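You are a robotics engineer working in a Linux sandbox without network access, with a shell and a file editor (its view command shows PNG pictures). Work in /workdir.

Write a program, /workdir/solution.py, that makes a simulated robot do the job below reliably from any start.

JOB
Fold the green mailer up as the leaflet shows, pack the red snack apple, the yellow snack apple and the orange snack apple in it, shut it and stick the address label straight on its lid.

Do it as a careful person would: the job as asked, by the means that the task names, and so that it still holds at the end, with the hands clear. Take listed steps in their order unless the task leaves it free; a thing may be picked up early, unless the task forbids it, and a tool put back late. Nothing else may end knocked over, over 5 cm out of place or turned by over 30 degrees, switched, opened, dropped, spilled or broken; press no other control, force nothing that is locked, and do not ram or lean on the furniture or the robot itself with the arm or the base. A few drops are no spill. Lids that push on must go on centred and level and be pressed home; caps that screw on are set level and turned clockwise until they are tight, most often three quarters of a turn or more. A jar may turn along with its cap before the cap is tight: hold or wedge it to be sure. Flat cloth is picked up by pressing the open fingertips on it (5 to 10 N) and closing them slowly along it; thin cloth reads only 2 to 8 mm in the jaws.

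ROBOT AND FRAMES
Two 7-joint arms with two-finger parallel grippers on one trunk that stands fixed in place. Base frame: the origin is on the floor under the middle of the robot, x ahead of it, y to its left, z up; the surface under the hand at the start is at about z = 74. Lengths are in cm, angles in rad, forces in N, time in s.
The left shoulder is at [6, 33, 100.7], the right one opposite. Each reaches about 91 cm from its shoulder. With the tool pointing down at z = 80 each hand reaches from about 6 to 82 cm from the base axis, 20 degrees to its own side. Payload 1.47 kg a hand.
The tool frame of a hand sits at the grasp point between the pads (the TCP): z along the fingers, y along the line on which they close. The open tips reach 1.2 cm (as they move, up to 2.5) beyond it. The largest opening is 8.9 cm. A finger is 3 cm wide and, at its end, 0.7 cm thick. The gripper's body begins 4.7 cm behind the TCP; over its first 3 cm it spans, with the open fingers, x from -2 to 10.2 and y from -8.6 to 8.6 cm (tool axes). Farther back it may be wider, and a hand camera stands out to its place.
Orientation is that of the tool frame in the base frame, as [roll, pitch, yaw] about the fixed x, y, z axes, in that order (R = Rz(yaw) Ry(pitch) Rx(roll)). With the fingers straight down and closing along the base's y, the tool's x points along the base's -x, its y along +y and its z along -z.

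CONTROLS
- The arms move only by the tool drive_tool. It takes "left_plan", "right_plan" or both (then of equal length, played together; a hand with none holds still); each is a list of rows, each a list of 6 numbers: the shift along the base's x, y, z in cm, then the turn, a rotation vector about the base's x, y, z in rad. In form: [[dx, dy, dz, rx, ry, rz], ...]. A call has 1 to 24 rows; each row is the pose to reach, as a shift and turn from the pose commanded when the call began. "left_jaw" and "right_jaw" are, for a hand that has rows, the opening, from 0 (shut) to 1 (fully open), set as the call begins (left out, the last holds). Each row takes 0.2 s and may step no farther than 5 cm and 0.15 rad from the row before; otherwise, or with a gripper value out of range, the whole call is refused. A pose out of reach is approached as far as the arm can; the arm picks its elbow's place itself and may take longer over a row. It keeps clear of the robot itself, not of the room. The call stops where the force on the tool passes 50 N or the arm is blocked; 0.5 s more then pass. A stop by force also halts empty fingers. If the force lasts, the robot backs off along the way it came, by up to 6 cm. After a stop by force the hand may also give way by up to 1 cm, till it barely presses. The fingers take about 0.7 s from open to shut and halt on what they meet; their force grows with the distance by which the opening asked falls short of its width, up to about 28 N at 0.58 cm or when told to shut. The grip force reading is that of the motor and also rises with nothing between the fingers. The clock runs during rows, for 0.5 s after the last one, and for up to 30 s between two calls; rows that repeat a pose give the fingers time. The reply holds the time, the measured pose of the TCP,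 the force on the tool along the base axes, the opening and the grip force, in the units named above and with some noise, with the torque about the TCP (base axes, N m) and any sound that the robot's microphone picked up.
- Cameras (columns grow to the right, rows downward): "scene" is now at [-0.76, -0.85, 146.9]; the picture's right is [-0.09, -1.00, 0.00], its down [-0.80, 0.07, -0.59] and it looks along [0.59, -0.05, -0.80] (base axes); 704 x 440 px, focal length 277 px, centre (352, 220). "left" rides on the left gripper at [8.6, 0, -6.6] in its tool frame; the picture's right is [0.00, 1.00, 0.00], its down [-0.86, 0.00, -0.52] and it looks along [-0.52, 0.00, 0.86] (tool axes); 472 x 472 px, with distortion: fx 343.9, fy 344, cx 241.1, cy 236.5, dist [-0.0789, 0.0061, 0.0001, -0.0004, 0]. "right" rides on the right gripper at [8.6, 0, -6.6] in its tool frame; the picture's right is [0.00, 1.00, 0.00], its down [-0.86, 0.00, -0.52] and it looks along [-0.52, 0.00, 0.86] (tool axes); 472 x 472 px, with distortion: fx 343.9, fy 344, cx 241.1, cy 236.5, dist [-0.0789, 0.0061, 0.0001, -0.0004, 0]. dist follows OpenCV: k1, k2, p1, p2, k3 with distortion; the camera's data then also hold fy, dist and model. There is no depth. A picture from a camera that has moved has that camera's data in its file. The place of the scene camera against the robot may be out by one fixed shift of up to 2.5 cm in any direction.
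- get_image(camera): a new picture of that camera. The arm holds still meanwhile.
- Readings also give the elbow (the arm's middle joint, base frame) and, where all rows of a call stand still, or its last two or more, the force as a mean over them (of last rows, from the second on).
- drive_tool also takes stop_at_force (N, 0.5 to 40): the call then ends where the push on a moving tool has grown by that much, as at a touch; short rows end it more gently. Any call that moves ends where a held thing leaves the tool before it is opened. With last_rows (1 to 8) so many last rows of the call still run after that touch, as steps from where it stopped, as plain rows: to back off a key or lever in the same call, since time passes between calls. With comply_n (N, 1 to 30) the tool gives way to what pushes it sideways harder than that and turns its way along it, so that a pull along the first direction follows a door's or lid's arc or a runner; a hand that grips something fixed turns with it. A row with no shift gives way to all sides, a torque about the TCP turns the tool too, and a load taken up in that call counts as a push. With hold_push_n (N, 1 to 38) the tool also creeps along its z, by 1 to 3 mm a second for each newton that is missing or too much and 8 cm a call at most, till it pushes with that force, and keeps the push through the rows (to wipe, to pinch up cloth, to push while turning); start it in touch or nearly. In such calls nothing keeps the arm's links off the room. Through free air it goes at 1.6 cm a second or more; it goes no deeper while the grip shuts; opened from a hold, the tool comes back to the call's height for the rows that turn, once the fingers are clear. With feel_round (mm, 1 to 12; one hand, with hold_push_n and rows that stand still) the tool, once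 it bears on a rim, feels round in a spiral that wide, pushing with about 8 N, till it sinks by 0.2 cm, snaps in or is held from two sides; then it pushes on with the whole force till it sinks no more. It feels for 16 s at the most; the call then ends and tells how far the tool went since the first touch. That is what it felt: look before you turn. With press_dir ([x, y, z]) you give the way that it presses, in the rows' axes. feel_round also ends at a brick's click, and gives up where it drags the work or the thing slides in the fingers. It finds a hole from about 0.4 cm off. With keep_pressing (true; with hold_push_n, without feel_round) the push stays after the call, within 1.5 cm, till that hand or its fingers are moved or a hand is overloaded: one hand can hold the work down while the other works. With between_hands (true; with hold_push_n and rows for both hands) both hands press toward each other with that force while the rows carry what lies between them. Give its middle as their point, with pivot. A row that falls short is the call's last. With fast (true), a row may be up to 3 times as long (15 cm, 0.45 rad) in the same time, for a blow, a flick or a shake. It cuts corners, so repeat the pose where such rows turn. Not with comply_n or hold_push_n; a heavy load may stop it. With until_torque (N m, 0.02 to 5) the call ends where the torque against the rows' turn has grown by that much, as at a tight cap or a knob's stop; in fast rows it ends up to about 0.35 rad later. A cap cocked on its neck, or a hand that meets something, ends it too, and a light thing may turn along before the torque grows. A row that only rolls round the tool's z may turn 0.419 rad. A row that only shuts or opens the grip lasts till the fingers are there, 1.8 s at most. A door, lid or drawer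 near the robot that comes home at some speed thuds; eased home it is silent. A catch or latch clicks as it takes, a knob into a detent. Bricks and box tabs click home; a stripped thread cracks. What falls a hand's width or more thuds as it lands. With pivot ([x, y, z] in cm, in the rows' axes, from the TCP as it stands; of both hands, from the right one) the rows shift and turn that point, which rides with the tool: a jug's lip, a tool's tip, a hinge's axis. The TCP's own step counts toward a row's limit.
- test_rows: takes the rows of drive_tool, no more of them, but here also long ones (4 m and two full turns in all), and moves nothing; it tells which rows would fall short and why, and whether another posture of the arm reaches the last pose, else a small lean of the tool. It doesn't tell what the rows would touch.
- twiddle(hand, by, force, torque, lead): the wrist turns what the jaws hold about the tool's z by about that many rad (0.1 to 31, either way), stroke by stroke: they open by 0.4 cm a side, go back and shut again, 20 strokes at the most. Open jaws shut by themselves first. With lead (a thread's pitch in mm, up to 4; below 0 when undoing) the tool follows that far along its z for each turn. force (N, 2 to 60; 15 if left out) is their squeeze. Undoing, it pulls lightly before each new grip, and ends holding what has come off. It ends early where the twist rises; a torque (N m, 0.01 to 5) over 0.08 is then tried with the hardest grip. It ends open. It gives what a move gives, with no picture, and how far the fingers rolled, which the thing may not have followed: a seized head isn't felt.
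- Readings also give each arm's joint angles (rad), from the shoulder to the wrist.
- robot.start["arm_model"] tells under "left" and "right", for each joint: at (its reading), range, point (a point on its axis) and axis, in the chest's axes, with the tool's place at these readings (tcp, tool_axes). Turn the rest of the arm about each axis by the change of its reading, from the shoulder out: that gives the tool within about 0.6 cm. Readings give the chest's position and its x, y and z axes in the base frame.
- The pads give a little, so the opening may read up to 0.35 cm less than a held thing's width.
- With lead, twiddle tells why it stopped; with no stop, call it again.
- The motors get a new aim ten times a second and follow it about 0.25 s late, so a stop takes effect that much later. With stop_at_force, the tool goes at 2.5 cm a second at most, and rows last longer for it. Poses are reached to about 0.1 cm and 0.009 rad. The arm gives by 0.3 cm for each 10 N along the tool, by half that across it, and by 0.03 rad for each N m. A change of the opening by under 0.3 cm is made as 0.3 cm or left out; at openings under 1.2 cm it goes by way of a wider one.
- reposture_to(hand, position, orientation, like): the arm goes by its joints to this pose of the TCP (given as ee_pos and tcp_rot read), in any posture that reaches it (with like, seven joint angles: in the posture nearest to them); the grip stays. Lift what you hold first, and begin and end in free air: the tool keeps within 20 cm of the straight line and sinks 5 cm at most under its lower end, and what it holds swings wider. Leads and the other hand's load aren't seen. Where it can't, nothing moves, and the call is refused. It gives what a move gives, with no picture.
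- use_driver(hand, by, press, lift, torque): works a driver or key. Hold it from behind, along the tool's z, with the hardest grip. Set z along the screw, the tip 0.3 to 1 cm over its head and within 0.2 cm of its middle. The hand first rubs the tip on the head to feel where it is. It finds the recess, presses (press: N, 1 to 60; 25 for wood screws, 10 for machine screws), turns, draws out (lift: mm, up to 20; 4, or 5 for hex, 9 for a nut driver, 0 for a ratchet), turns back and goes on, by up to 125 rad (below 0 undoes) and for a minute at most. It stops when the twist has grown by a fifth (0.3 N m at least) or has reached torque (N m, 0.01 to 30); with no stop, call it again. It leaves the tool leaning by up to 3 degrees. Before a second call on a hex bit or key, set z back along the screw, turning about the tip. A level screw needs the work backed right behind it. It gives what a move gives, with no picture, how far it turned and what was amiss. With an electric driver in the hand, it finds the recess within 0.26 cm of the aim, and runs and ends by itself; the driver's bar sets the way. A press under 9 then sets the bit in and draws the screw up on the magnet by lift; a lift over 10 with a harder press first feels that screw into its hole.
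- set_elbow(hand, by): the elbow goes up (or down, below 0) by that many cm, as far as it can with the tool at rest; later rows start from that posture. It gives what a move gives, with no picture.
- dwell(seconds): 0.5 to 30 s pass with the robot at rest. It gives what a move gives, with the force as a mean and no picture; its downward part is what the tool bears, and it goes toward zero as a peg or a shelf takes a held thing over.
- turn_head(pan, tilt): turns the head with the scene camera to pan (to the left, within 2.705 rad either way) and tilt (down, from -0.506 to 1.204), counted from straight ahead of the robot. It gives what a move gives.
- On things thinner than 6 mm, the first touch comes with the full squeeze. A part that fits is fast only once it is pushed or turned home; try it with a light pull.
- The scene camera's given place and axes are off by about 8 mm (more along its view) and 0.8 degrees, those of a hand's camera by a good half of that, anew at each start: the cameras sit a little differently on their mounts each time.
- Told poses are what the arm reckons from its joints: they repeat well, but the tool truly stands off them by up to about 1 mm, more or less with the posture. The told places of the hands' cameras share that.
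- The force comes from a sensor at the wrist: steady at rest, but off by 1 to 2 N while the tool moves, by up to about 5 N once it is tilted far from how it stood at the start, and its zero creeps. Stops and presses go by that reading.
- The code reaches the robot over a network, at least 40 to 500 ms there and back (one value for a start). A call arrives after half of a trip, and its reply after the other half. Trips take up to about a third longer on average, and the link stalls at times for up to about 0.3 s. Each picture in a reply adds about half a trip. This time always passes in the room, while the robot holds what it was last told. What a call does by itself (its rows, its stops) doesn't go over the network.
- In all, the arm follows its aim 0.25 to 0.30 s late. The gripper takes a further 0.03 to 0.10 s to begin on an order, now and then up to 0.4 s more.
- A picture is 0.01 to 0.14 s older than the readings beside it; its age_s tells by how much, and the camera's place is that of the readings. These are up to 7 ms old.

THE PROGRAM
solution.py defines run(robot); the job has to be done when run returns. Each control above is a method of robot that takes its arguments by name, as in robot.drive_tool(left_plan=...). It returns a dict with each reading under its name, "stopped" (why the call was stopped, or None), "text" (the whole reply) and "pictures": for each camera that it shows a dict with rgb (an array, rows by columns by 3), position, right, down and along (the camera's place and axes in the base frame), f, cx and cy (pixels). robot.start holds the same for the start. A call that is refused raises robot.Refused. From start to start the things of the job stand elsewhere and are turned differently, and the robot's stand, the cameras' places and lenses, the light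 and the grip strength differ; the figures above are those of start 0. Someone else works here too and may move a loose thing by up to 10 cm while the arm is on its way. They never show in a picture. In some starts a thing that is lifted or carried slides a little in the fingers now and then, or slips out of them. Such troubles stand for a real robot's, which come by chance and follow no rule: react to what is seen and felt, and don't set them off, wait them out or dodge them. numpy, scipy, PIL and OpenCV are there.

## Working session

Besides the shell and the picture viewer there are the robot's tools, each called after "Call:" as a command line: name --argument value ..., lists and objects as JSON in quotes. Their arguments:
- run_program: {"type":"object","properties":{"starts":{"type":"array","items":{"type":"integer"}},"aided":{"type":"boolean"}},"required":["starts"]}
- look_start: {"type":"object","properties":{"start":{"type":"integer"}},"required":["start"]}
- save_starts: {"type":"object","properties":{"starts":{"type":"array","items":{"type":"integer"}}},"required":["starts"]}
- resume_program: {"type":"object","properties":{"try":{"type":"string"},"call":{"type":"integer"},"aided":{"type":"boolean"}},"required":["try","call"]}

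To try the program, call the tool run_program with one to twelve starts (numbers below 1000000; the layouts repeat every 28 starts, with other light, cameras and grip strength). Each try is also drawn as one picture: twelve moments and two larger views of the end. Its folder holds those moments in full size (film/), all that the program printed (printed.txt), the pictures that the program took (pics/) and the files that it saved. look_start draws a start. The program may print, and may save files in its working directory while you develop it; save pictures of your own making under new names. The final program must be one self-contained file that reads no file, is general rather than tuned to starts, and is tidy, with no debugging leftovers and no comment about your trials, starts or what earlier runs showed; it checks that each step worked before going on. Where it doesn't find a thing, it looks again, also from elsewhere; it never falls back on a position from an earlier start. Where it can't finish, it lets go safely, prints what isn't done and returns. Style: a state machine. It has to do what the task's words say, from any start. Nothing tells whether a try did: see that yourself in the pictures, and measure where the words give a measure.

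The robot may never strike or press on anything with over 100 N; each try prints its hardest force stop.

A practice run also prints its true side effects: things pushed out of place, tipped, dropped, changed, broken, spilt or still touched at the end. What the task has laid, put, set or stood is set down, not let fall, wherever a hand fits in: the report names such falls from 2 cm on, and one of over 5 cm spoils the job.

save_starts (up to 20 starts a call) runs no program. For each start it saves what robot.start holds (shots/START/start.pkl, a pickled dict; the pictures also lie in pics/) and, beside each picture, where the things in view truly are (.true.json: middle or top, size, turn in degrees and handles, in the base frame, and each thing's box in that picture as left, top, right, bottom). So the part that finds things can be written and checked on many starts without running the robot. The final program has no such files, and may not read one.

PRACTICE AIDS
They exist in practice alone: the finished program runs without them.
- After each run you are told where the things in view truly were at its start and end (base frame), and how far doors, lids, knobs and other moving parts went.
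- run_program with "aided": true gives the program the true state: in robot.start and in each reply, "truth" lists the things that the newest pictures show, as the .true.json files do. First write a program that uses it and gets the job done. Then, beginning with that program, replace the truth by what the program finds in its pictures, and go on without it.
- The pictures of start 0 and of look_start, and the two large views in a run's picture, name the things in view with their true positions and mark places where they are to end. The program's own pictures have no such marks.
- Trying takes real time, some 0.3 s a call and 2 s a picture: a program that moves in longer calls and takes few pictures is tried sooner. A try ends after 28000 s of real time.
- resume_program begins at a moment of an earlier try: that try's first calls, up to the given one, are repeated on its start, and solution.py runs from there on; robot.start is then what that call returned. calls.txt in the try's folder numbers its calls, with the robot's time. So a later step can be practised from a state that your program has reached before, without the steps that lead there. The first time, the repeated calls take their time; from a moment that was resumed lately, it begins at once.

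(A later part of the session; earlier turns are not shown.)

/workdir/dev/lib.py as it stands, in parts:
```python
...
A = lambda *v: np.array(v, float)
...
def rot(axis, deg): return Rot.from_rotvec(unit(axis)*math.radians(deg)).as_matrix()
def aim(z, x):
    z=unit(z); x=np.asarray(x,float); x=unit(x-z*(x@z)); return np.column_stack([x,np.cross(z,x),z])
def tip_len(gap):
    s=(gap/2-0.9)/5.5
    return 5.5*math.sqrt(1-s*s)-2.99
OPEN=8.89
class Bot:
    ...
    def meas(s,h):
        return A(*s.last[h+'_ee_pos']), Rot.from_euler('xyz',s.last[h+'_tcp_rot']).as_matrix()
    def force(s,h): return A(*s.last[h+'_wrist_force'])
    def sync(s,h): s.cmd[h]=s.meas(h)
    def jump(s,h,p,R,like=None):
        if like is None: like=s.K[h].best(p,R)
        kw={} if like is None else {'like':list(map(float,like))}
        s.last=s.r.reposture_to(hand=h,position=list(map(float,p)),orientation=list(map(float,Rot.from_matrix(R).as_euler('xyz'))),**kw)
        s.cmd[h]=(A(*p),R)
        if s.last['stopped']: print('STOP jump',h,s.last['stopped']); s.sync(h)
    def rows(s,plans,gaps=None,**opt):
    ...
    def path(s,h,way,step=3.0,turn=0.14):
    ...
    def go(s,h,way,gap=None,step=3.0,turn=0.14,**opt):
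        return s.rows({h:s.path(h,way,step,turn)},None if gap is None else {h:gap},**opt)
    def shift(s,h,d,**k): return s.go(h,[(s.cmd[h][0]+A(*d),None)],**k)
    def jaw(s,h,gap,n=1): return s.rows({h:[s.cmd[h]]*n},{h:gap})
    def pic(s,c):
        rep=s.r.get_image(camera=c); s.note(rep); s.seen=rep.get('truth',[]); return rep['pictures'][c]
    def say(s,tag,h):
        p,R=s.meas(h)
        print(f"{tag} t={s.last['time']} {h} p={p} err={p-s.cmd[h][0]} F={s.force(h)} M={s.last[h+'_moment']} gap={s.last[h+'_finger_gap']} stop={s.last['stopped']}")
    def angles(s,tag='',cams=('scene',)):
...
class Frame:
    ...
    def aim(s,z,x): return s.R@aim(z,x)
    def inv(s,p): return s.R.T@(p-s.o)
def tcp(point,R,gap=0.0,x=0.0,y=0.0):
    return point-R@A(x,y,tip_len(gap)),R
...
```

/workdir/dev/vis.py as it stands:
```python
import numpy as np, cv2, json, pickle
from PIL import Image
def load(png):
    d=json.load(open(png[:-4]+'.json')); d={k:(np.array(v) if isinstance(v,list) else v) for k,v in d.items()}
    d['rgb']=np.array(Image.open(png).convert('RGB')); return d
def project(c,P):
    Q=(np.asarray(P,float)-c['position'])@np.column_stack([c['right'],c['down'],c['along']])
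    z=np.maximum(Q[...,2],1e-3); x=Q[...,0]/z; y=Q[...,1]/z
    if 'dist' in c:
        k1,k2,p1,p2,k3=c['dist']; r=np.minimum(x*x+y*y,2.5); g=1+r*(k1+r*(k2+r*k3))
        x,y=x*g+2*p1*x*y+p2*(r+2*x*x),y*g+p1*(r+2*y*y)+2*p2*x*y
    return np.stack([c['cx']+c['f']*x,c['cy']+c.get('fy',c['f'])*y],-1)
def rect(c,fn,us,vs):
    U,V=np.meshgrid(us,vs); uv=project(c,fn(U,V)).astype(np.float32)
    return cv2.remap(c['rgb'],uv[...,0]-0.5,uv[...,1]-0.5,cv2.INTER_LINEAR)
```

View /workdir/dev/m.png

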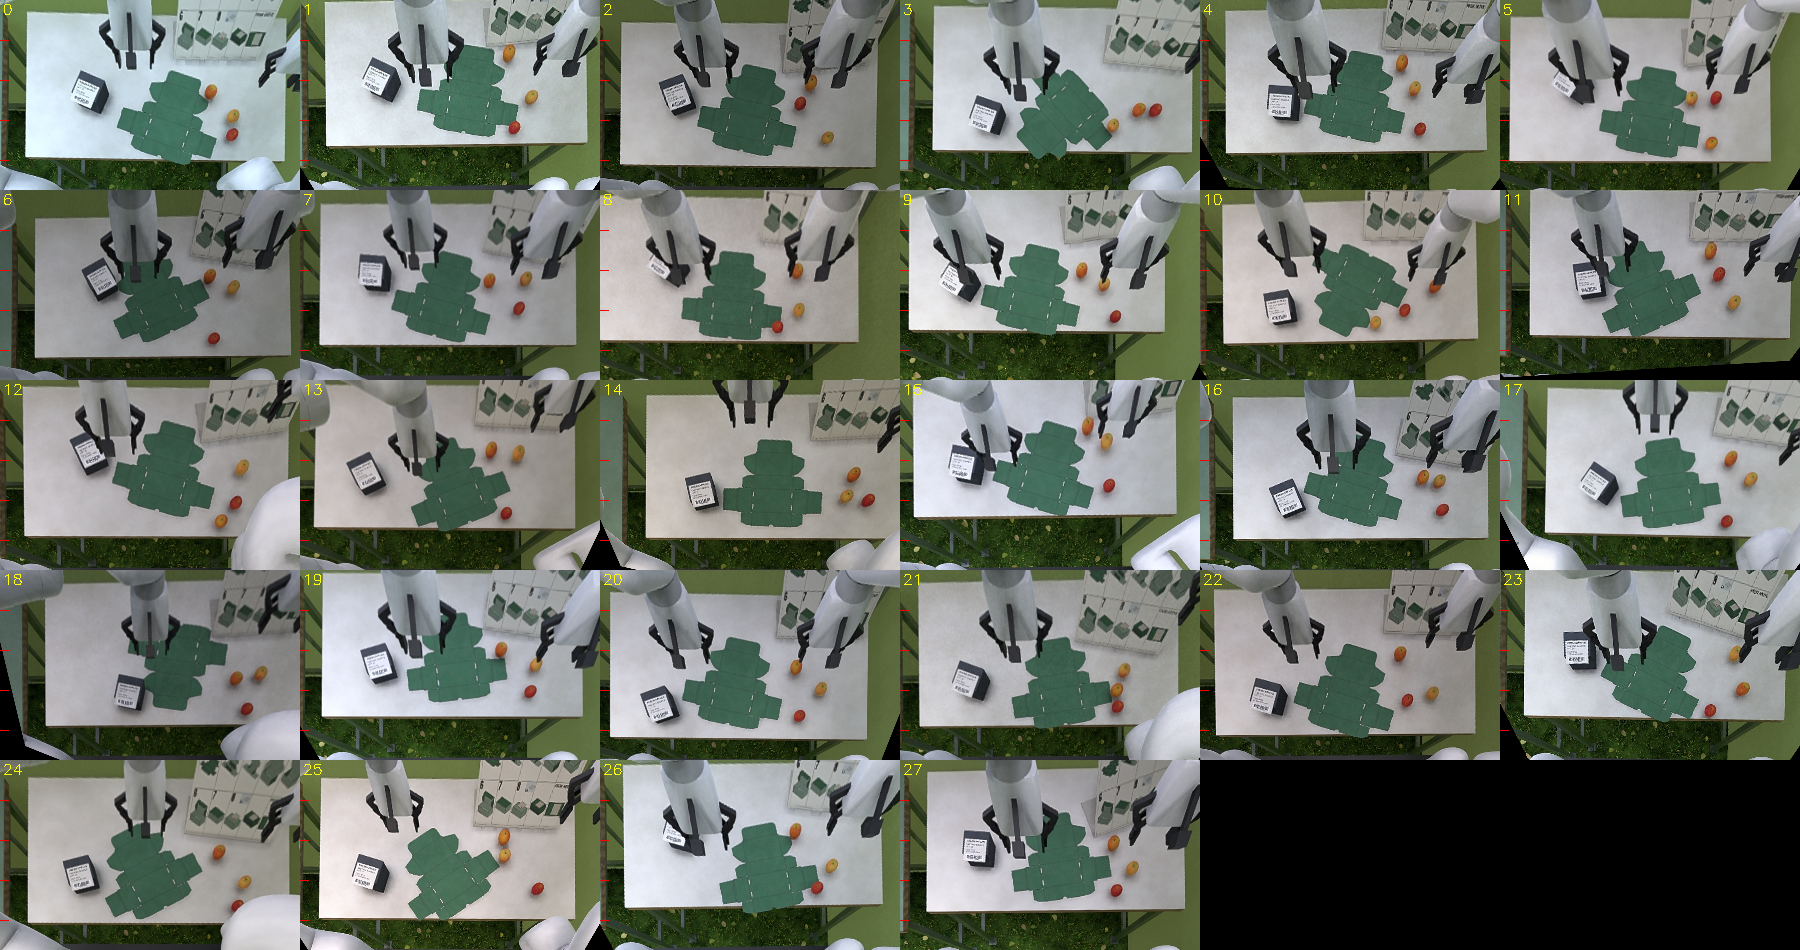

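```bash
cd /workdir
cat > dev/e7.py <<'E'
def mframe(b,yaw=None,cam='scene'):
    d=b.angles('pose',(cam,)); m=b.truth['green mailer']
    return Frame(m['centre'][0],m['centre'][1],m['yaw'])
def run(robot):
    b=Bot(robot)
    F=Frame(48.4,3.6,-105)
    G=Frame(40.5,3,-90)
    b.jump('left',*tcp(F.p(0,3,14),F.aim([0,0,-1],[0,1,0]),OPEN))
    b.go('left',[tcp(F.p(0,3,1.0),F.aim([0,0,-1],[0,1,0]),OPEN)])
    b.shift('left',[0,0,-1.0],step=0.15,stop_at_force=3)
    b.shift('left',[0,0,-0.4],step=0.2); b.say('press','left')
    z=b.cmd['left'][0][2]-74
    b.go('left',[(G.p(0,3,z),G.aim([0,0,-1],[0,1,0]))],step=1,turn=0.05); b.say('dragged','left')
    b.shift('left',[0,0,3]); b.sync('left')
    F=mframe(b,cam='left')
    RL=F.aim([0.6,0,-0.8],[0.8,0,0.6])
    b.go('left',[tcp(F.p(-3,0,3),RL),tcp(F.p(-3,-1,1.8),RL)],gap=0)
    b.shift('left',[0,0,-1.0],step=0.15,stop_at_force=3); b.say('touch','left')
    R=F.R@rot([1,0,0],35)@aim([0,0,-1],[1,0,0])
    sy=-1 if (R[:,1]@F.d(0,1,0))>0 else 1
    g=4.5
    P=lambda y,z:tcp(F.p(6,y,z),R,g,y=sy*g/2)
    def where(tag):
        p,R=b.meas('right'); print(tag,'pad',F.inv(p+R@A(0,sy*g/2,tip_len(g))),'F',F.R.T@b.force('right'),'L',F.inv(b.meas('left')[0]),F.R.T@b.force('left'),b.last['stopped'] and b.last['stopped'][:30])
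    b.jump('right',*P(-15,14))
    b.go('right',[P(-15,-1.0)],gap=g)
    b.sync('left'); b.shift('left',[0,0,-0.7],step=0.3); where('press')
    def Q(th,s=1.5):
        t=math.radians(th); d=A(-math.cos(t),math.sin(t)); n=A(-math.sin(t),-math.cos(t))
        e=A(-5.9,0.13)+6.9*d+0.13*n; ph=math.radians(55)
        return P(*(e-s*(A(-math.cos(ph),math.sin(ph)) if th<55 else d)))
    b.go('right',[Q(0)],step=1)
    prev=0
    for th in (30,60,90,105,120):
        b.go('right',[Q(t) for t in range(prev,th+1,5)],step=1); where(th)
        b.angles(th,('right',))
        if th==30: prev=30; continue
        b.go('right',[Q(t) for t in range(th,th-41,-10)],step=1); prev=th-40
        b.angles('back',('right',))
    robot.dwell(seconds=10)
    b.angles('later',('right',))
E
cat dev/lib.py dev/e7.py > solution.py
```

```text
(no output)
```

Call:
run_program --starts '[7]' --aided true

```text
start 7: the program ran to its end; ended at 65 s after 33 calls; force stops 0; side effects: apple mailer is still touched; apple mailer front is still touched; picture: runs/013_start7/film.png
truly, at the start (base frame, cm): green mailer middle [48.4, 3.6, 74.1], turned -105.0 degrees; snack apple middle [48.2, -34.5, 76.5], turned -3.0 degrees; green mailer inside top [48.8, 3.5, 74.3], turned -105.0 degrees; snack apple middle [62.7, -37.9, 76.6], turned -105.0 degrees; snack apple middle [61.9, -20.2, 76.6], turned -143.0 degrees; address label middle [60.8, 35.2, 81.5], turned -94.0 degrees; green mailer front wall middle [39.4, 6.0, 74.1], turned to 0.0 degrees (shut 90.0, open 0.0); green mailer left front ear middle [42.8, 18.2, 74.1], turned to -0.0 degrees (shut 90.0, open 0.0); green mailer left outer wall middle [52.0, 16.9, 74.1], turned to -0.0 degrees (shut 90.0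, open 0.0); green mailer back wall middle [57.4, 1.1, 74.1], turned to -0.0 degrees (shut 90.0, open 0.0); green mailer left wall top middle [53.0, 20.5, 74.1], turned to 0.0 degrees (shut 90.0, open 0.0); green mailer left back ear middle [60.6, 13.3, 74.1], turned to 0.0 degrees (shut 90.0, open 0.0); green mailer right inner wall middle [42.8, -17.0, 74.1], turned to 0.0 degrees (shut 90.0, open 0.0); green mailer right front ear middle [36.2, -6.2, 74.1], turned to -0.0 degrees (shut 90.0, open 0.0); green mailer left inner wall middle [54.0, 24.1, 74.1], turned to 0.0 degrees (shut 90.0, open 0.0); green mailer right outer wall middle [44.8, -9.7, 74.1], turned to -0.0 degrees (shut 90.0, open 0.0)
truly, at the end (base frame, cm): green mailer middle [44.4, 3.5, 74.1], turned -90.0 degrees; snack apple middle [48.2, -34.5, 76.5], turned -3.0 degrees; green mailer inside top [44.8, 3.5, 74.3], turned -90.0 degrees; snack apple middle [61.9, -20.2, 76.6], turned -143.0 degrees; address label middle [60.8, 35.2, 81.5], turned -94.0 degrees; green mailer front wall middle [36.9, 3.5, 77.2], turned to 61.3 degrees (shut 90.0, open 0.0); green mailer right front ear middle [36.8, -9.1, 77.1], turned to 0.0 degrees (shut 90.0, open 0.0); green mailer left outer wall middle [44.5, 17.3, 74.2], turned to 0.1 degrees (shut 90.0, open 0.0); green mailer left front ear middle [37.0, 16.2, 77.1], turned to 0.0 degrees (shut 90.0, open 0.0); green mailer back wall middle [53.8, 3.4, 74.2], turned to 0.0 degrees (shut 90.0, open 0.0); green mailer left wall top middle [44.6, 21.1, 74.2], turned to -0.0 degrees (shut 90.0, open 0.0); green mailer left back ear middle [53.8, 16.0, 74.2], turned to 0.1 degrees (shut 90.0, open 0.0); green mailer right outer wall middle [44.3, -10.3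, 74.2], turned to 0.0 degrees (shut 90.0, open 0.0); green mailer right wall top middle [44.3, -14.1, 74.2], turned to -0.0 degrees (shut 90.0, open 0.0); green mailer left inner wall middle [44.6, 24.8, 74.2], turned to -0.0 degrees (shut 90.0, open 0.0); green mailer right inner wall middle [44.3, -17.8, 74.2], turned to -0.0 degrees (shut 90.0, open 0.0)
truly, parts that move: green mailer front wall turns from 90 (shut) to 0 (open) degrees: 0 at the start, 0 to 87.4 on the way, 61.3 at the end; green mailer left front ear turns from 90 (shut) to 0 (open) degrees: -0 at the start, -0 to -0 on the way, 0 at the end; green mailer left outer wall turns from 90 (shut) to 0 (open) degrees: -0 at the start, -0 to 0.1 on the way, 0.1 at the end; green mailer back wall turns from 90 (shut) to 0 (open) degrees: -0 at the start, -0 to -0 on the way, 0 at the end; green mailer left wall top turns from 90 (shut) to 0 (open) degrees: 0 at the start, 0 to 0 on the way, -0 at the end; green mailer left back ear turns from 90 (shut) to 0 (open) degrees: 0 at the start, 0 to 0.1 on the way, 0.1 at the end; green mailer right inner wall turns from 90 (shut) to 0 (open) degrees: 0 at the start, 0 to 0 on the way, -0 at the end; green mailer right front ear turns from 90 (shut) to 0 (open) degrees: -0 at the start, -0 to -0 on the way, 0 at the end
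press t=9.3 left p=[51.36  2.8  75.53] err=[ 0.05 -0.04  0.39] F=[-2.6  1.5  7.7] M=[0.08, 0.05, 0.03] gap=8.91 stop=None
dragged t=11.8 left p=[43.66  2.94 75.51] err=[ 0.16 -0.06  0.37] F=[2.5 0.  5.9] M=[0.16, 0.06, -0.08] gap=8.91 stop=None
ANG pose {'M': ([43.0, 3.3, 74.2], -99.0, 0), 'front wall': 0.1}
touch t=19.0 left p=[42.74  7.89 77.14] err=[0. 0. 0.] F=[-0.3 -0.9 -0.1] M=[0.04, -0.01, 0.02] gap=0.0 stop=stopped in row 7 (left hand): the force on the tool changed by as much as was asked; the commanded pose now lies on the row's line, as far along as the tool got
press pad [  5.99 -15.02  -1.01] F [-0.51  0.02  0.1 ] L [-4.49 -0.97  3.09] [-1.58 -6.02 19.5 ] None
30 pad [  6.11 -11.16   2.12] F [ 1.56 -2.18 -3.8 ] L [-4.47 -0.8   3.07] [-0.17 -2.76 18.1 ] None
ANG 30 {'M': ([43.2, 3.2, 74.1], -98.0, 0), 'front wall': 26.6, 'left outer wall': 0.1}
60 pad [ 6.09 -8.9   4.68] F [ 1.9  -4.36 -0.7 ] L [-4.46 -0.71  3.06] [ 0.06 -1.   16.9 ] None
ANG 60 {'M': ([43.4, 3.2, 74.1], -98.0, 0), 'front wall': 54.5, 'left outer wall': 0.1, 'right outer wall': 0.1}
ANG back {'M': ([43.4, 3.2, 74.1], -98.0, 0), 'front wall': 25.6, 'left outer wall': 0.1, 'right outer wall': 0.1}
90 pad [ 5.93 -6.27  5.61] F [-1.08 -4.02  1.1 ] L [-4.43 -0.63  3.08] [ 0.76  0.32 16.4 ] None
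ANG 90 {'M': ([43.5, 3.2, 74.1], -97.0, 0), 'front wall': 81.0, 'left outer wall': 0.1, 'right outer wall': 0.1}
ANG back {'M': ([43.5, 3.2, 74.1], -97.0, 0), 'front wall': 46.3, 'left outer wall': 0.1, 'right outer wall': 0.1}
105 pad [ 5.97 -4.97  5.47] F [ 0.16 -6.76  2.8 ] L [-4.57 -0.4   3.09] [ 0.16  4.08 14.5 ] None
ANG 105 {'M': ([43.9, 3.3, 74.1], -95.0, 0), 'front wall': 87.4, 'right outer wall': 0.1}
ANG back {'M': ([43.9, 3.3, 74.1], -95.0, 0), 'front wall': 55.1, 'right outer wall': 0.1}
120 pad [ 6.02 -3.65  5.05] F [ 1.62 -7.64  3.8 ] L [-4.74 -0.27  3.1 ] [-1.71  6.31 13.4 ] None
ANG 120 {'M': ([44.8, 3.6, 74.1], -89.0, 0), 'front wall': 87.4, 'left back ear': 0.1}
ANG back {'M': ([44.4, 3.5, 74.1], -90.0, 0), 'front wall': 61.3, 'left outer wall': 0.1, 'left back ear': 0.1}
ANG later {'M': ([44.4, 3.5, 74.1], -90.0, 0), 'front wall': 61.3, 'left outer wall': 0.1, 'left back ear': 0.1}
```

```bash
cd /workdir
cat > dev/e8.py <<'E'
def mframe(b,cam='scene'):
    d=b.angles('pose',(cam,)); m=b.truth['green mailer']
    return Frame(m['centre'][0],m['centre'][1],m['yaw'])
def run(robot):
    b=Bot(robot)
    b.go('left',[(b.cmd['left'][0]+A(0,2,5),None),(A(50,30,100),None)])
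    F=Frame(44.4,3.5,-90)
    def Q(th,r=3.2,g=0.3):
        t=math.radians(th); d=A(0,-math.cos(t),math.sin(t))
        return tcp(F.p(*(A(4,-5.9,0.13)+r*d)),F.aim(-d,[1,0,0]),g)
    def where(tag):
        p,R=b.meas('right'); print(tag,F.inv(p),'F',F.R.T@b.force('right'),'M',F.R.T@b.last['right_moment'],b.last['right_finger_gap'],b.last['stopped'] and b.last['stopped'][:60])
    b.go('right',[Q(58,8),Q(60)],gap=3)
    b.jaw('right',0); where('grip')
    prev=60
    for th in (90,105,120,135):
        b.go('right',[Q(t) for t in range(prev,th+1,5)]); where(th)
        b.angles(th,('right',))
        prev=th
        if th==90: continue
        prev=th-35
        b.go('right',[Q(t) for t in range(th,prev-1,-5)]); b.jaw('right',4)
        b.angles('free',('right',))
        if th==135: break
        b.jaw('right',0)
    robot.dwell(seconds=15)
    b.angles('later',('right',))
    b.go('right',[Q(prev,12)])
    b.angles('later',('right','scene'))
E
cat dev/lib.py dev/e8.py > solution.py
```

```text
(no output)
```

Call:
resume_program --try "runs/013_start7" --call 32 --aided true

```text
start 7: the program ran to its end; ended at 118 s after 27 calls; force stops 0; side effects: none; picture: runs/014_start7/film.png
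truly, at the start (base frame, cm): green mailer middle [48.4, 3.6, 74.1], turned -105.0 degrees; snack apple middle [48.2, -34.5, 76.5], turned -3.0 degrees; green mailer inside top [48.8, 3.5, 74.3], turned -105.0 degrees; snack apple middle [62.7, -37.9, 76.6], turned -105.0 degrees; snack apple middle [61.9, -20.2, 76.6], turned -143.0 degrees; address label middle [60.8, 35.2, 81.5], turned -94.0 degrees; green mailer front wall middle [39.4, 6.0, 74.1], turned to 0.0 degrees (shut 90.0, open 0.0); green mailer left front ear middle [42.8, 18.2, 74.1], turned to -0.0 degrees (shut 90.0, open 0.0); green mailer left outer wall middle [52.0, 16.9, 74.1], turned to -0.0 degrees (shut 90.0, open 0.0); green mailer back wall middle [57.4, 1.1, 74.1], turned to -0.0 degrees (shut 90.0, open 0.0); green mailer left wall top middle [53.0, 20.5, 74.1], turned to 0.0 degrees (shut 90.0, open 0.0); green mailer left back ear middle [60.6, 13.3, 74.1], turned to 0.0 degrees (shut 90.0, open 0.0); green mailer right inner wall middle [42.8, -17.0, 74.1], turned to 0.0 degrees (shut 90.0, open 0.0); green mailer right front ear middle [36.2, -6.2, 74.1], turned to -0.0 degrees (shut 90.0, open 0.0); green mailer left inner wall middle [54.0, 24.1, 74.1], turned to 0.0 degrees (shut 90.0, open 0.0); green mailer right outer wall middle [44.8, -9.7, 74.1], turned to -0.0 degrees (shut 90.0, open 0.0)
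truly, at the end (base frame, cm): green mailer middle [45.3, 3.5, 74.2], turned -90.0 degrees; snack apple middle [48.2, -34.5, 76.5], turned -3.0 degrees; green mailer inside top [45.7, 3.5, 74.3], turned -90.0 degrees; snack apple middle [62.7, -37.9, 76.6], turned -105.0 degrees; snack apple middle [61.9, -20.2, 76.6], turned -143.0 degrees; address label middle [60.8, 35.2, 81.5], turned -94.0 degrees; green mailer front wall middle [38.1, 3.4, 77.3], turned to 67.4 degrees (shut 90.0, open 0.0); green mailer right front ear middle [38.2, -9.2, 77.2], turned to 0.0 degrees (shut 90.0, open 0.0); green mailer right outer wall middle [45.4, -10.3, 74.2], turned to 0.0 degrees (shut 90.0, open 0.0); green mailer left front ear middle [38.0, 16.1, 77.2], turned to 0.0 degrees (shut 90.0, open 0.0); green mailer right wall top middle [45.4, -14.1, 74.2], turned to -0.0 degrees (shut 90.0, open 0.0); green mailer back wall middle [54.7, 3.6, 74.2], turned to -0.0 degrees (shut 90.0, open 0.0); green mailer right back ear middle [54.6, -9.1, 74.2], turned to 0.0 degrees (shut 90.0, open 0.0); green mailer right inner wall middle [45.5, -17.8, 74.2], turned to -0.0 degrees (shut 90.0, open 0.0); green mailer left outer wall middle [45.2, 17.3, 74.2], turned to 0.0 degrees (shut 90.0, open 0.0); green mailer left inner wall middle [45.2, 24.8, 74.2], turned to 0.0 degrees (shut 90.0, open 0.0)
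truly, parts that move: green mailer front wall turns from 90 (shut) to 0 (open) degrees: 0 at the start, 0 to 122.2 on the way, 67.4 at the end; green mailer left front ear turns from 90 (shut) to 0 (open) degrees: -0 at the start, -0 to -0 on the way, 0 at the end; green mailer left outer wall turns from 90 (shut) to 0 (open) degrees: -0 at the start, -0 to 0.1 on the way, 0 at the end; green mailer back wall turns from 90 (shut) to 0 (open) degrees: -0 at the start, -0.1 to 0.6 on the way, -0 at the end; green mailer left wall top turns from 90 (shut) to 0 (open) degrees: 0 at the start, 0 to 0 on the way, 0 at the end; green mailer left back ear turns from 90 (shut) to 0 (open) degrees: 0 at the start, 0 to 0.1 on the way, 0.1 at the end; green mailer right inner wall turns from 90 (shut) to 0 (open) degrees: 0 at the start, 0 to 0 on the way, -0 at the end; green mailer right front ear turns from 90 (shut) to 0 (open) degrees: -0 at the start, -0 to -0 on the way, 0 at the end
grip [ 3.9  -8.48  5.62] F [0.  2.7 9.6] M [ 0.56 -0.02  0.11] 0.33 None
90 [ 3.9  -5.58  6.65] F [ 2.6  0.6 15.9] M [ 0.23 -0.09  0.25] 0.33 None
ANG 90 {'M': ([44.9, 3.6, 74.1], -90.0, 0), 'front wall': 88.7}
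105 [ 3.89 -4.13  6.45] F [-0.5  3.5 15.3] M [ 0.21 -0.3   0.19] 0.33 None
ANG 105 {'M': ([44.6, 3.6, 74.1], -90.0, 0), 'front wall': 104.1, 'left back ear': 0.1}
ANG free {'M': ([45.2, 3.5, 74.2], -91.0, 0), 'front wall': 54.7}
120 [ 4.12 -2.86  6.12] F [ 2.8  3.1 20.1] M [-0.32  0.18 -0.21] 0.33 None
ANG 120 {'M': ([43.9, 3.4, 74.1], -91.0, 0), 'front wall': 121.3, 'right back ear': 0.1, 'left back ear': 0.1}
ANG free {'M': ([44.8, 3.6, 74.2], -90.0, 0), 'front wall': 65.3, 'right back ear': 0.1}
135 [ 4.13 -2.81  6.32] F [ 1.9  4.9 22.4] M [-0.36  0.04 -0.19] 0.33 None
ANG 135 {'M': ([43.7, 3.3, 74.1], -91.0, 0), 'front wall': 122.2, 'right outer wall': 0.1, 'right back ear': 0.1, 'left outer wall': 0.1, 'left back ear': 0.1}
ANG free {'M': ([44.8, 3.7, 74.1], -90.0, 0), 'front wall': 68.0, 'right outer wall': 0.1, 'right back ear': 0.1}
ANG later {'M': ([44.8, 3.7, 74.1], -90.0, 0), 'front wall': 68.0, 'right outer wall': 0.1}
ANG later {'M': ([45.3, 3.5, 74.2], -90.0, 0), 'front wall': 67.4}
```

```bash
cd /workdir
cat > dev/e9.py <<'E'
def run(robot):
    b=Bot(robot)
    F=Frame(48.4,3.6,-105)
    b.jump('left',A(45,35,105),aim([0,0,-1],[-1,0,0]))
    for (x,y) in ((0,0),(12,0),(10,16)):
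        R=F.aim([0,0.515,-0.857],[0,0.857,0.515])
        cam=F.p(x,y+3,28)
        b.jump('right',cam-R@A(8.6,0,-6.6),R); b.pic('right')
    for (x,y) in ((12,-6),(20,0),(0,22)):
        R=F.aim([-0.515,0,-0.857],[-0.857,0,0.515]) if 0 else F.aim([0,-0.515,-0.857],[0,-0.857,0.515])
        cam=F.p(x,y-1,20)
        b.jump('right',cam-R@A(8.6,0,-6.6),R); b.pic('right')
E
sed -i 's/R=F.aim(\[0,0.515,-0.857\],\[0,0.857,0.515\])/R=F.aim([0,0.515,-0.857],[0,0.857,0.515])/' dev/e9.py
python3 - <<'E'
import sys; sys.path.insert(0,'dev')
from lib import *
R=aim([0,0.515,-0.857],[0,0.857,0.515]); print(R@A(-0.52,0,0.86))
R=aim([0,-0.515,-0.857],[0,-0.857,0.515]); print(R@A(-0.52,0,0.86))
E
cat dev/lib.py dev/e9.py > solution.py
```

```text
[ 0. -0. -1.]
[ 0.  0. -1.]
```

Call:
run_program --starts '[7]'

```text
start 7: the program crashed; ended at 20 s after 12 calls; force stops 0; side effects: none; picture: runs/015_start7/film.png
truly, at the start (base frame, cm): green mailer middle [48.4, 3.6, 74.1], turned -105.0 degrees; snack apple middle [48.2, -34.5, 76.5], turned -3.0 degrees; green mailer inside top [48.8, 3.5, 74.3], turned -105.0 degrees; snack apple middle [62.7, -37.9, 76.6], turned -105.0 degrees; snack apple middle [61.9, -20.2, 76.6], turned -143.0 degrees; address label middle [60.8, 35.2, 81.5], turned -94.0 degrees; green mailer front wall middle [39.4, 6.0, 74.1], turned to 0.0 degrees (shut 90.0, open 0.0); green mailer left front ear middle [42.8, 18.2, 74.1], turned to -0.0 degrees (shut 90.0, open 0.0); green mailer left outer wall middle [52.0, 16.9, 74.1], turned to -0.0 degrees (shut 90.0, open 0.0); green mailer back wall middle [57.4, 1.1, 74.1], turned to -0.0 degrees (shut 90.0, open 0.0); green mailer left wall top middle [53.0, 20.5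, 74.1], turned to 0.0 degrees (shut 90.0, open 0.0); green mailer left back ear middle [60.6, 13.3, 74.1], turned to 0.0 degrees (shut 90.0, open 0.0); green mailer right inner wall middle [42.8, -17.0, 74.1], turned to 0.0 degrees (shut 90.0, open 0.0); green mailer right front ear middle [36.2, -6.2, 74.1], turned to -0.0 degrees (shut 90.0, open 0.0); green mailer left inner wall middle [54.0, 24.1, 74.1], turned to 0.0 degrees (shut 90.0, open 0.0); green mailer right outer wall middle [44.8, -9.7, 74.1], turned to -0.0 degrees (shut 90.0, open 0.0)
truly, at the end (base frame, cm): green mailer middle [48.4, 3.6, 74.1], turned -105.0 degrees; snack apple middle [48.2, -34.5, 76.5], turned -3.0 degrees; green mailer inside top [48.8, 3.5, 74.3], turned -105.0 degrees; snack apple middle [62.7, -37.9, 76.6], turned -105.0 degrees; snack apple middle [61.9, -20.2, 76.6], turned -143.0 degrees; address label middle [60.8, 35.2, 81.5], turned -94.0 degrees; green mailer right inner wall middle [42.8, -17.0, 74.1], turned to 0.0 degrees (shut 90.0, open 0.0); green mailer right wall top middle [43.8, -13.4, 74.1], turned to 0.0 degrees (shut 90.0, open 0.0); green mailer right outer wall middle [44.8, -9.7, 74.1], turned to -0.0 degrees (shut 90.0, open 0.0); green mailer right back ear middle [54.0, -11.0, 74.1], turned to 0.0 degrees (shut 90.0, open 0.0); green mailer right front ear middle [36.2, -6.2, 74.1], turned to -0.0 degrees (shut 90.0, open 0.0); green mailer right lid wing middle [63.2, -12.7, 74.1], turned to 0.0 degrees (shut 90.0, open 0.0); green mailer back wall middle [57.4, 1.1, 74.1], turned to -0.0 degrees (shut 90.0, open 0.0); green mailer front wall middle [39.4, 6.0, 74.1], turned to 0.0 degrees (shut 90.0, open 0.0); green mailer lid middle [66.3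, -1.3, 74.1], turned to -0.0 degrees (shut 90.0, open 0.0); green mailer tuck flap middle [74.8, -3.6, 74.1], turned to -0.0 degrees (shut 90.0, open 0.0)
truly, parts that move: green mailer front wall turns from 90 (shut) to 0 (open) degrees: 0 at the start, 0 to 0 on the way, 0 at the end; green mailer left front ear turns from 90 (shut) to 0 (open) degrees: -0 at the start, -0 to -0 on the way, -0 at the end; green mailer left outer wall turns from 90 (shut) to 0 (open) degrees: -0 at the start, -0 to -0 on the way, -0 at the end; green mailer back wall turns from 90 (shut) to 0 (open) degrees: -0 at the start, -0 to -0 on the way, -0 at the end; green mailer left wall top turns from 90 (shut) to 0 (open) degrees: 0 at the start, 0 to 0 on the way, 0 at the end; green mailer left back ear turns from 90 (shut) to 0 (open) degrees: 0 at the start, 0 to 0 on the way, 0 at the end; green mailer right inner wall turns from 90 (shut) to 0 (open) degrees: 0 at the start, 0 to 0 on the way, 0 at the end; green mailer right front ear turns from 90 (shut) to 0 (open) degrees: -0 at the start, -0 to -0 on the way, -0 at the end
Traceback (most recent call last):
  File "solution.py", line 129, in run
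    b.jump('right',cam-R@A(8.6,0,-6.6),R); b.pic('right')
    ~~~~~~^^^^^^^^^^^^^^^^^^^^^^^^^^^^^^^
  File "solution.py", line 30, in jump
    s.last=s.r.reposture_to(hand=h,position=list(map(float,p)),orientation=list(map(float,Rot.from_matrix(R).as_euler('xyz'))),**kw)
           ~~~~~~~~~~~~~~~~^^^^^^^^^^^^^^^^^^^^^^^^^^^^^^^^^^^^^^^^^^^^^^^^^^^^^^^^^^^^^^^^^^^^^^^^^^^^^^^^^^^^^^^^^^^^^^^^^^^^^^^^^
Refused: it found no way there; nothing moved
```

```bash
cd /workdir; cat > dev/r1.py <<'E'
import sys,glob; sys.path.insert(0,'dev')
from vis import *
from lib import *
d=sorted(glob.glob('runs/*'))[-1]
fs=[f for f in sorted(glob.glob(d+'/pics/*_right.png')) if '000_' not in f]
F=Frame(48.4,3.6,-105)
def fn(U,V): return F.o+np.stack([U,V,0*U+0.3],-1)@F.R.T
S=30
def view(f,x0,x1,y0,y1):
    c=load(f); im=np.ascontiguousarray(rect(c,fn,np.arange(x0,x1,1/S),np.arange(y1,y0,-1/S)))
    im=np.clip(im*1.4,0,255).astype(np.uint8)
    for x in range(x0,x1):
        for y in range(y0,y1):
            cv2.circle(im,((x-x0)*S,(y1-y)*S),2 if x%5==0 and y%5==0 else 1,(255,0,0),-1)
        if x%5==0: cv2.putText(im,str(x),((x-x0)*S,12),0,0.5,(255,255,0),1)
    for y in range(y0,y1):
        if y%5==0: cv2.putText(im,str(y),(0,(y1-y)*S),0,0.5,(255,255,0),1)
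    return im
a=view(fs[1],-3,27,-15,17); b=view(fs[2],-4,20,1,33)
Image.fromarray(np.hstack([a,b])).save('dev/m.png')
E
python3 dev/r1.py
```

```text
(no output)
```

View /workdir/dev/m.png

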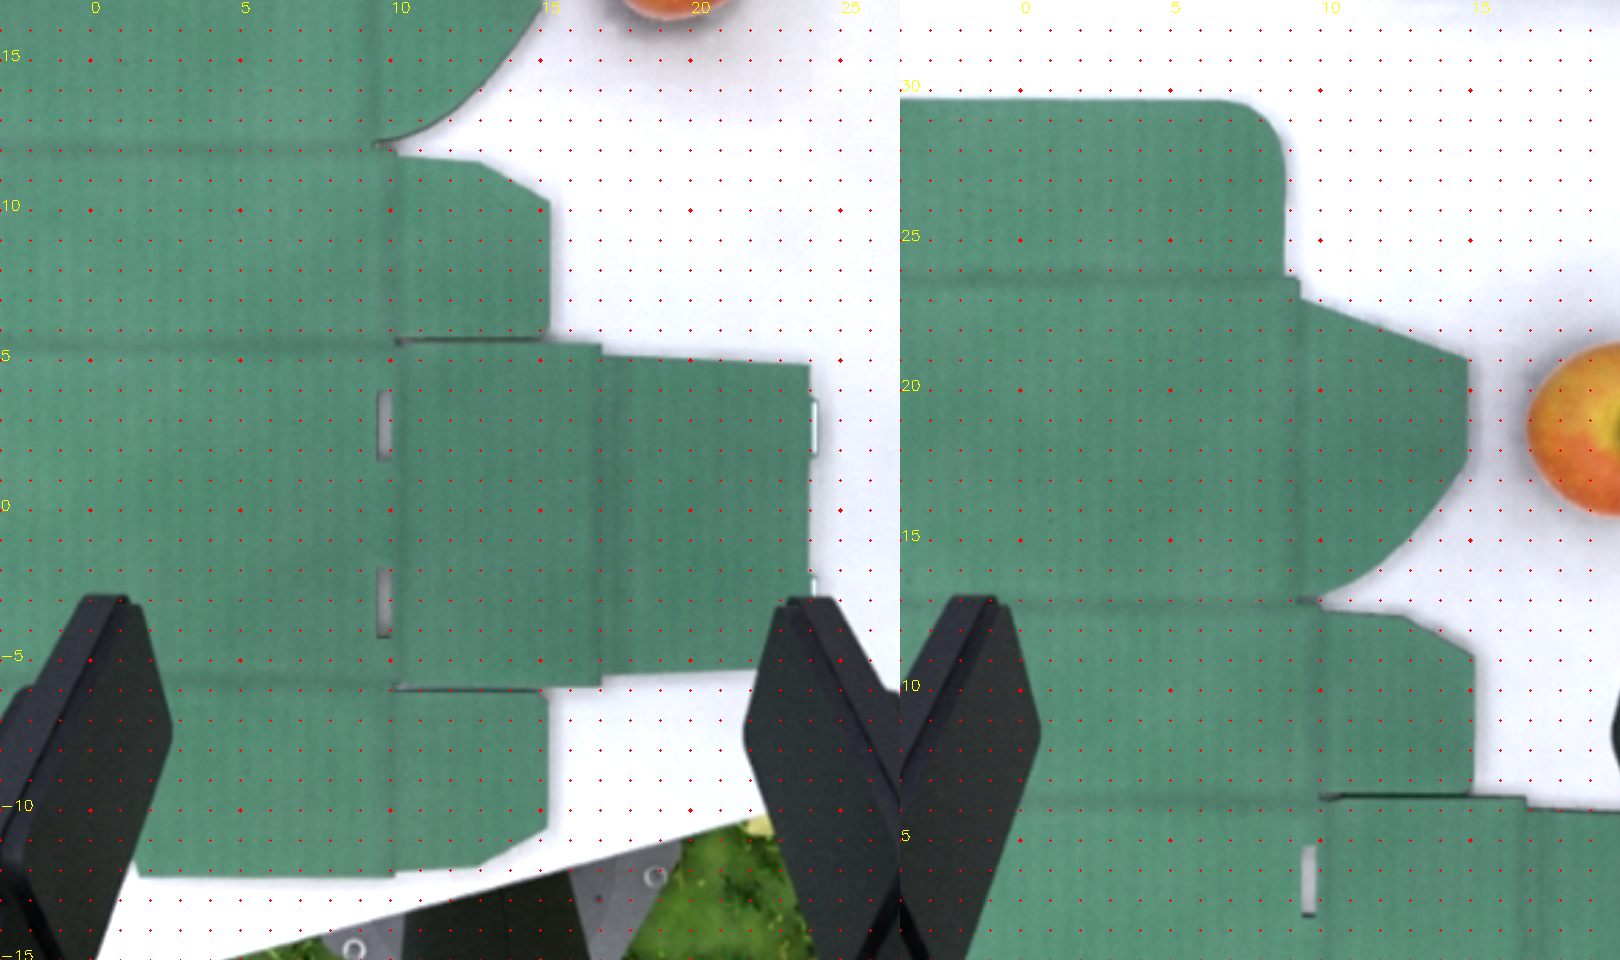

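```bash
cd /workdir
cat > dev/e10.py <<'E'
def mframe(b,cam='scene'):
    d=b.angles('pose',(cam,)); m=b.truth['green mailer']
    return Frame(m['centre'][0],m['centre'][1],m['yaw'])
def run(robot):
    b=Bot(robot)
    F=Frame(45.3,3.5,-90)
    def Q(th,r=3.6,g=0.3):
        t=math.radians(th); d=A(0,-math.cos(t),math.sin(t))
        return tcp(F.p(*(A(4,-5.9,0.15)+r*d)),F.aim(-d,[1,0,0]),g)
    b.go('right',[Q(67,9),Q(67)],gap=3)
    b.jaw('right',0)
    b.go('right',[Q(t) for t in range(67,123,5)]); b.say('120','right')
    robot.dwell(seconds=25)
    b.go('right',[Q(t) for t in range(122,73,-6)]); b.jaw('right',6)
    b.go('right',[Q(74,12)])
    F=mframe(b,'right')
    RL=F.aim([0.64,0,-0.77],[0,1,0])
    b.jump('left',*tcp(F.p(-4,0,14),RL))
    b.go('left',[tcp(F.p(-4,0,1.4),RL)])
    b.shift('left',[0,0,-1.0],step=0.15,stop_at_force=3)
    R=F.aim([0,0,-1],[1,0,0])
    def P(x,z,tilt=0):
        R=F.R@rot([0,1,0],tilt)@aim([0,0,-1],[1,0,0])
        return tcp(F.p(x,0,z),R,0,x=-1.5)
    def where(tag):
        p,R=b.meas('right'); print(tag,F.inv(p+R@A(-1.5,0,tip_len(0))),'F',F.R.T@b.force('right'),'L',F.R.T@b.force('left'),b.last['stopped'] and b.last['stopped'][:30],[l for l in b.last['text'].split('\n') if 'sound' in l or 'click' in l])
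    b.go('right',[P(20,15),P(25.3,3,-2),P(25.3,0.5,-2)],gap=0)
    b.shift('right',[0,0,-0.8],step=0.1,stop_at_force=2); where('table')
    b.sync('left'); b.shift('left',[0,0,-0.6],step=0.3); where('press')
    b.go('right',[P(24.05,0.0,-2)],step=0.5); where('edge')
    arc=lambda th,r:P(10.33+r*math.cos(math.radians(th)),r*math.sin(math.radians(th)),-2)
    b.rows({'right':[arc(t,13.72-0.006*t) for t in (3,8,14,21,28,35,42,50)]}); where('up')
    b.angles('up',('right',))
    b.shift('right',F.d(6,0,0)); 
    b.angles('rel',('right',))
E
cat dev/lib.py dev/e10.py > solution.py; tail -1 runs/014_start7/calls.txt
```

```text
59 117.4 s get_image
```

Call:
resume_program --try "runs/014_start7" --call 58 --aided true

```text
start 7: the program ran to its end; ended at 175 s after 19 calls; force stops 0; side effects: apple mailer is still touched; picture: runs/016_start7/film.png
truly, at the start (base frame, cm): green mailer middle [48.4, 3.6, 74.1], turned -105.0 degrees; snack apple middle [48.2, -34.5, 76.5], turned -3.0 degrees; green mailer inside top [48.8, 3.5, 74.3], turned -105.0 degrees; snack apple middle [62.7, -37.9, 76.6], turned -105.0 degrees; snack apple middle [61.9, -20.2, 76.6], turned -143.0 degrees; address label middle [60.8, 35.2, 81.5], turned -94.0 degrees; green mailer front wall middle [39.4, 6.0, 74.1], turned to 0.0 degrees (shut 90.0, open 0.0); green mailer left front ear middle [42.8, 18.2, 74.1], turned to -0.0 degrees (shut 90.0, open 0.0); green mailer left outer wall middle [52.0, 16.9, 74.1], turned to -0.0 degrees (shut 90.0, open 0.0); green mailer back wall middle [57.4, 1.1, 74.1], turned to -0.0 degrees (shut 90.0, open 0.0); green mailer left wall top middle [53.0, 20.5, 74.1], turned to 0.0 degrees (shut 90.0, open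 0.0); green mailer left back ear middle [60.6, 13.3, 74.1], turned to 0.0 degrees (shut 90.0, open 0.0); green mailer right inner wall middle [42.8, -17.0, 74.1], turned to 0.0 degrees (shut 90.0, open 0.0); green mailer right front ear middle [36.2, -6.2, 74.1], turned to -0.0 degrees (shut 90.0, open 0.0); green mailer left inner wall middle [54.0, 24.1, 74.1], turned to 0.0 degrees (shut 90.0, open 0.0); green mailer right outer wall middle [44.8, -9.7, 74.1], turned to -0.0 degrees (shut 90.0, open 0.0)
truly, at the end (base frame, cm): green mailer middle [45.5, 3.6, 74.1], turned -90.0 degrees; snack apple middle [48.2, -34.5, 76.5], turned -3.0 degrees; green mailer inside top [45.9, 3.6, 74.3], turned -90.0 degrees; snack apple middle [62.7, -37.9, 76.6], turned -105.0 degrees; snack apple middle [61.9, -20.2, 76.6], turned -143.0 degrees; green mailer left outer wall middle [45.5, 17.4, 74.2], turned to 0.1 degrees (shut 90.0, open 0.0); green mailer front wall middle [38.3, 3.6, 77.3], turned to 67.2 degrees (shut 90.0, open 0.0); green mailer left front ear middle [38.4, 16.2, 77.2], turned to 0.0 degrees (shut 90.0, open 0.0); green mailer back wall middle [54.9, 3.6, 74.1], turned to 0.0 degrees (shut 90.0, open 0.0); green mailer left wall top middle [45.6, 21.2, 74.2], turned to -0.0 degrees (shut 90.0, open 0.0); green mailer right inner wall middle [45.5, -17.7, 74.2], turned to -0.8 degrees (shut 90.0, open 0.0); green mailer right wall top middle [45.5, -14.0, 74.2], turned to -0.8 degrees (shut 90.0, open 0.0); green mailer left inner wall middle [45.6, 24.9, 74.2], turned to -0.0 degrees (shut 90.0, open 0.0); green mailer right outer wall middle [45.5, -10.2, 74.2], turned to 0.8 degrees (shut 90.0, open 0.0); green mailer right front ear middle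 [38.4, -9.0, 77.2], turned to -0.0 degrees (shut 90.0, open 0.0); green mailer lid middle [64.1, 3.6, 74.2], turned to 0.0 degrees (shut 90.0, open 0.0)
truly, parts that move: green mailer front wall turns from 90 (shut) to 0 (open) degrees: 0 at the start, 0 to 122.2 on the way, 67.2 at the end; green mailer left front ear turns from 90 (shut) to 0 (open) degrees: -0 at the start, -0 to -0 on the way, 0 at the end; green mailer left outer wall turns from 90 (shut) to 0 (open) degrees: -0 at the start, -0 to 0.1 on the way, 0.1 at the end; green mailer back wall turns from 90 (shut) to 0 (open) degrees: -0 at the start, -0.1 to 0.7 on the way, 0 at the end; green mailer left wall top turns from 90 (shut) to 0 (open) degrees: 0 at the start, 0 to 0 on the way, -0 at the end; green mailer left back ear turns from 90 (shut) to 0 (open) degrees: 0 at the start, 0 to 0.1 on the way, 0 at the end; green mailer right inner wall turns from 90 (shut) to 0 (open) degrees: 0 at the start, -0.8 to 0 on the way, -0.8 at the end; green mailer right front ear turns from 90 (shut) to 0 (open) degrees: -0 at the start, -0 to -0 on the way, -0 at the end
120 t=123.8 right p=[42.26 -0.46 79.58] err=[-0.35  0.04  0.29] F=[-0.1 -0.8  0.4] M=[-0.08, -0.14, -0.07] gap=0.33 stop=None
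ANG pose {'M': ([45.3, 3.5, 74.2], -90.0, 0), 'front wall': 67.4, 'right outer wall': 0.4, 'right back ear': 0.5, 'lid': 0.3}
table [25.31 -0.24  0.05] F [-0.2  0.4  0.2] L [ 0.8 -0.6 -0.1] stopped in row 8 (right hand): []
press [25.31 -0.26  0.06] F [-0.2  0.  -0.1] L [-1.4 -4.7 11.3] None []
edge [24.4  -0.02  0.04] F [5.3 0.1 0. ] L [-1.9 -3.1 10.5] None []
up [18.98 -0.02 10.29] F [-0.2  0.3 -0.3] L [-1.6 -3.  11.1] None []
ANG up {'M': ([45.5, 3.6, 74.1], -90.0, 0), 'left outer wall': 0.1, 'front wall': 67.2, 'right inner wall': -0.8, 'right wall top': -0.8, 'right outer wall': 0.8, 'right back ear': 0.5}
ANG rel {'M': ([45.5, 3.6, 74.1], -90.0, 0), 'left outer wall': 0.1, 'front wall': 67.2, 'right inner wall': -0.8, 'right wall top': -0.8, 'right outer wall': 0.8, 'left lid wing': 0.1}
```

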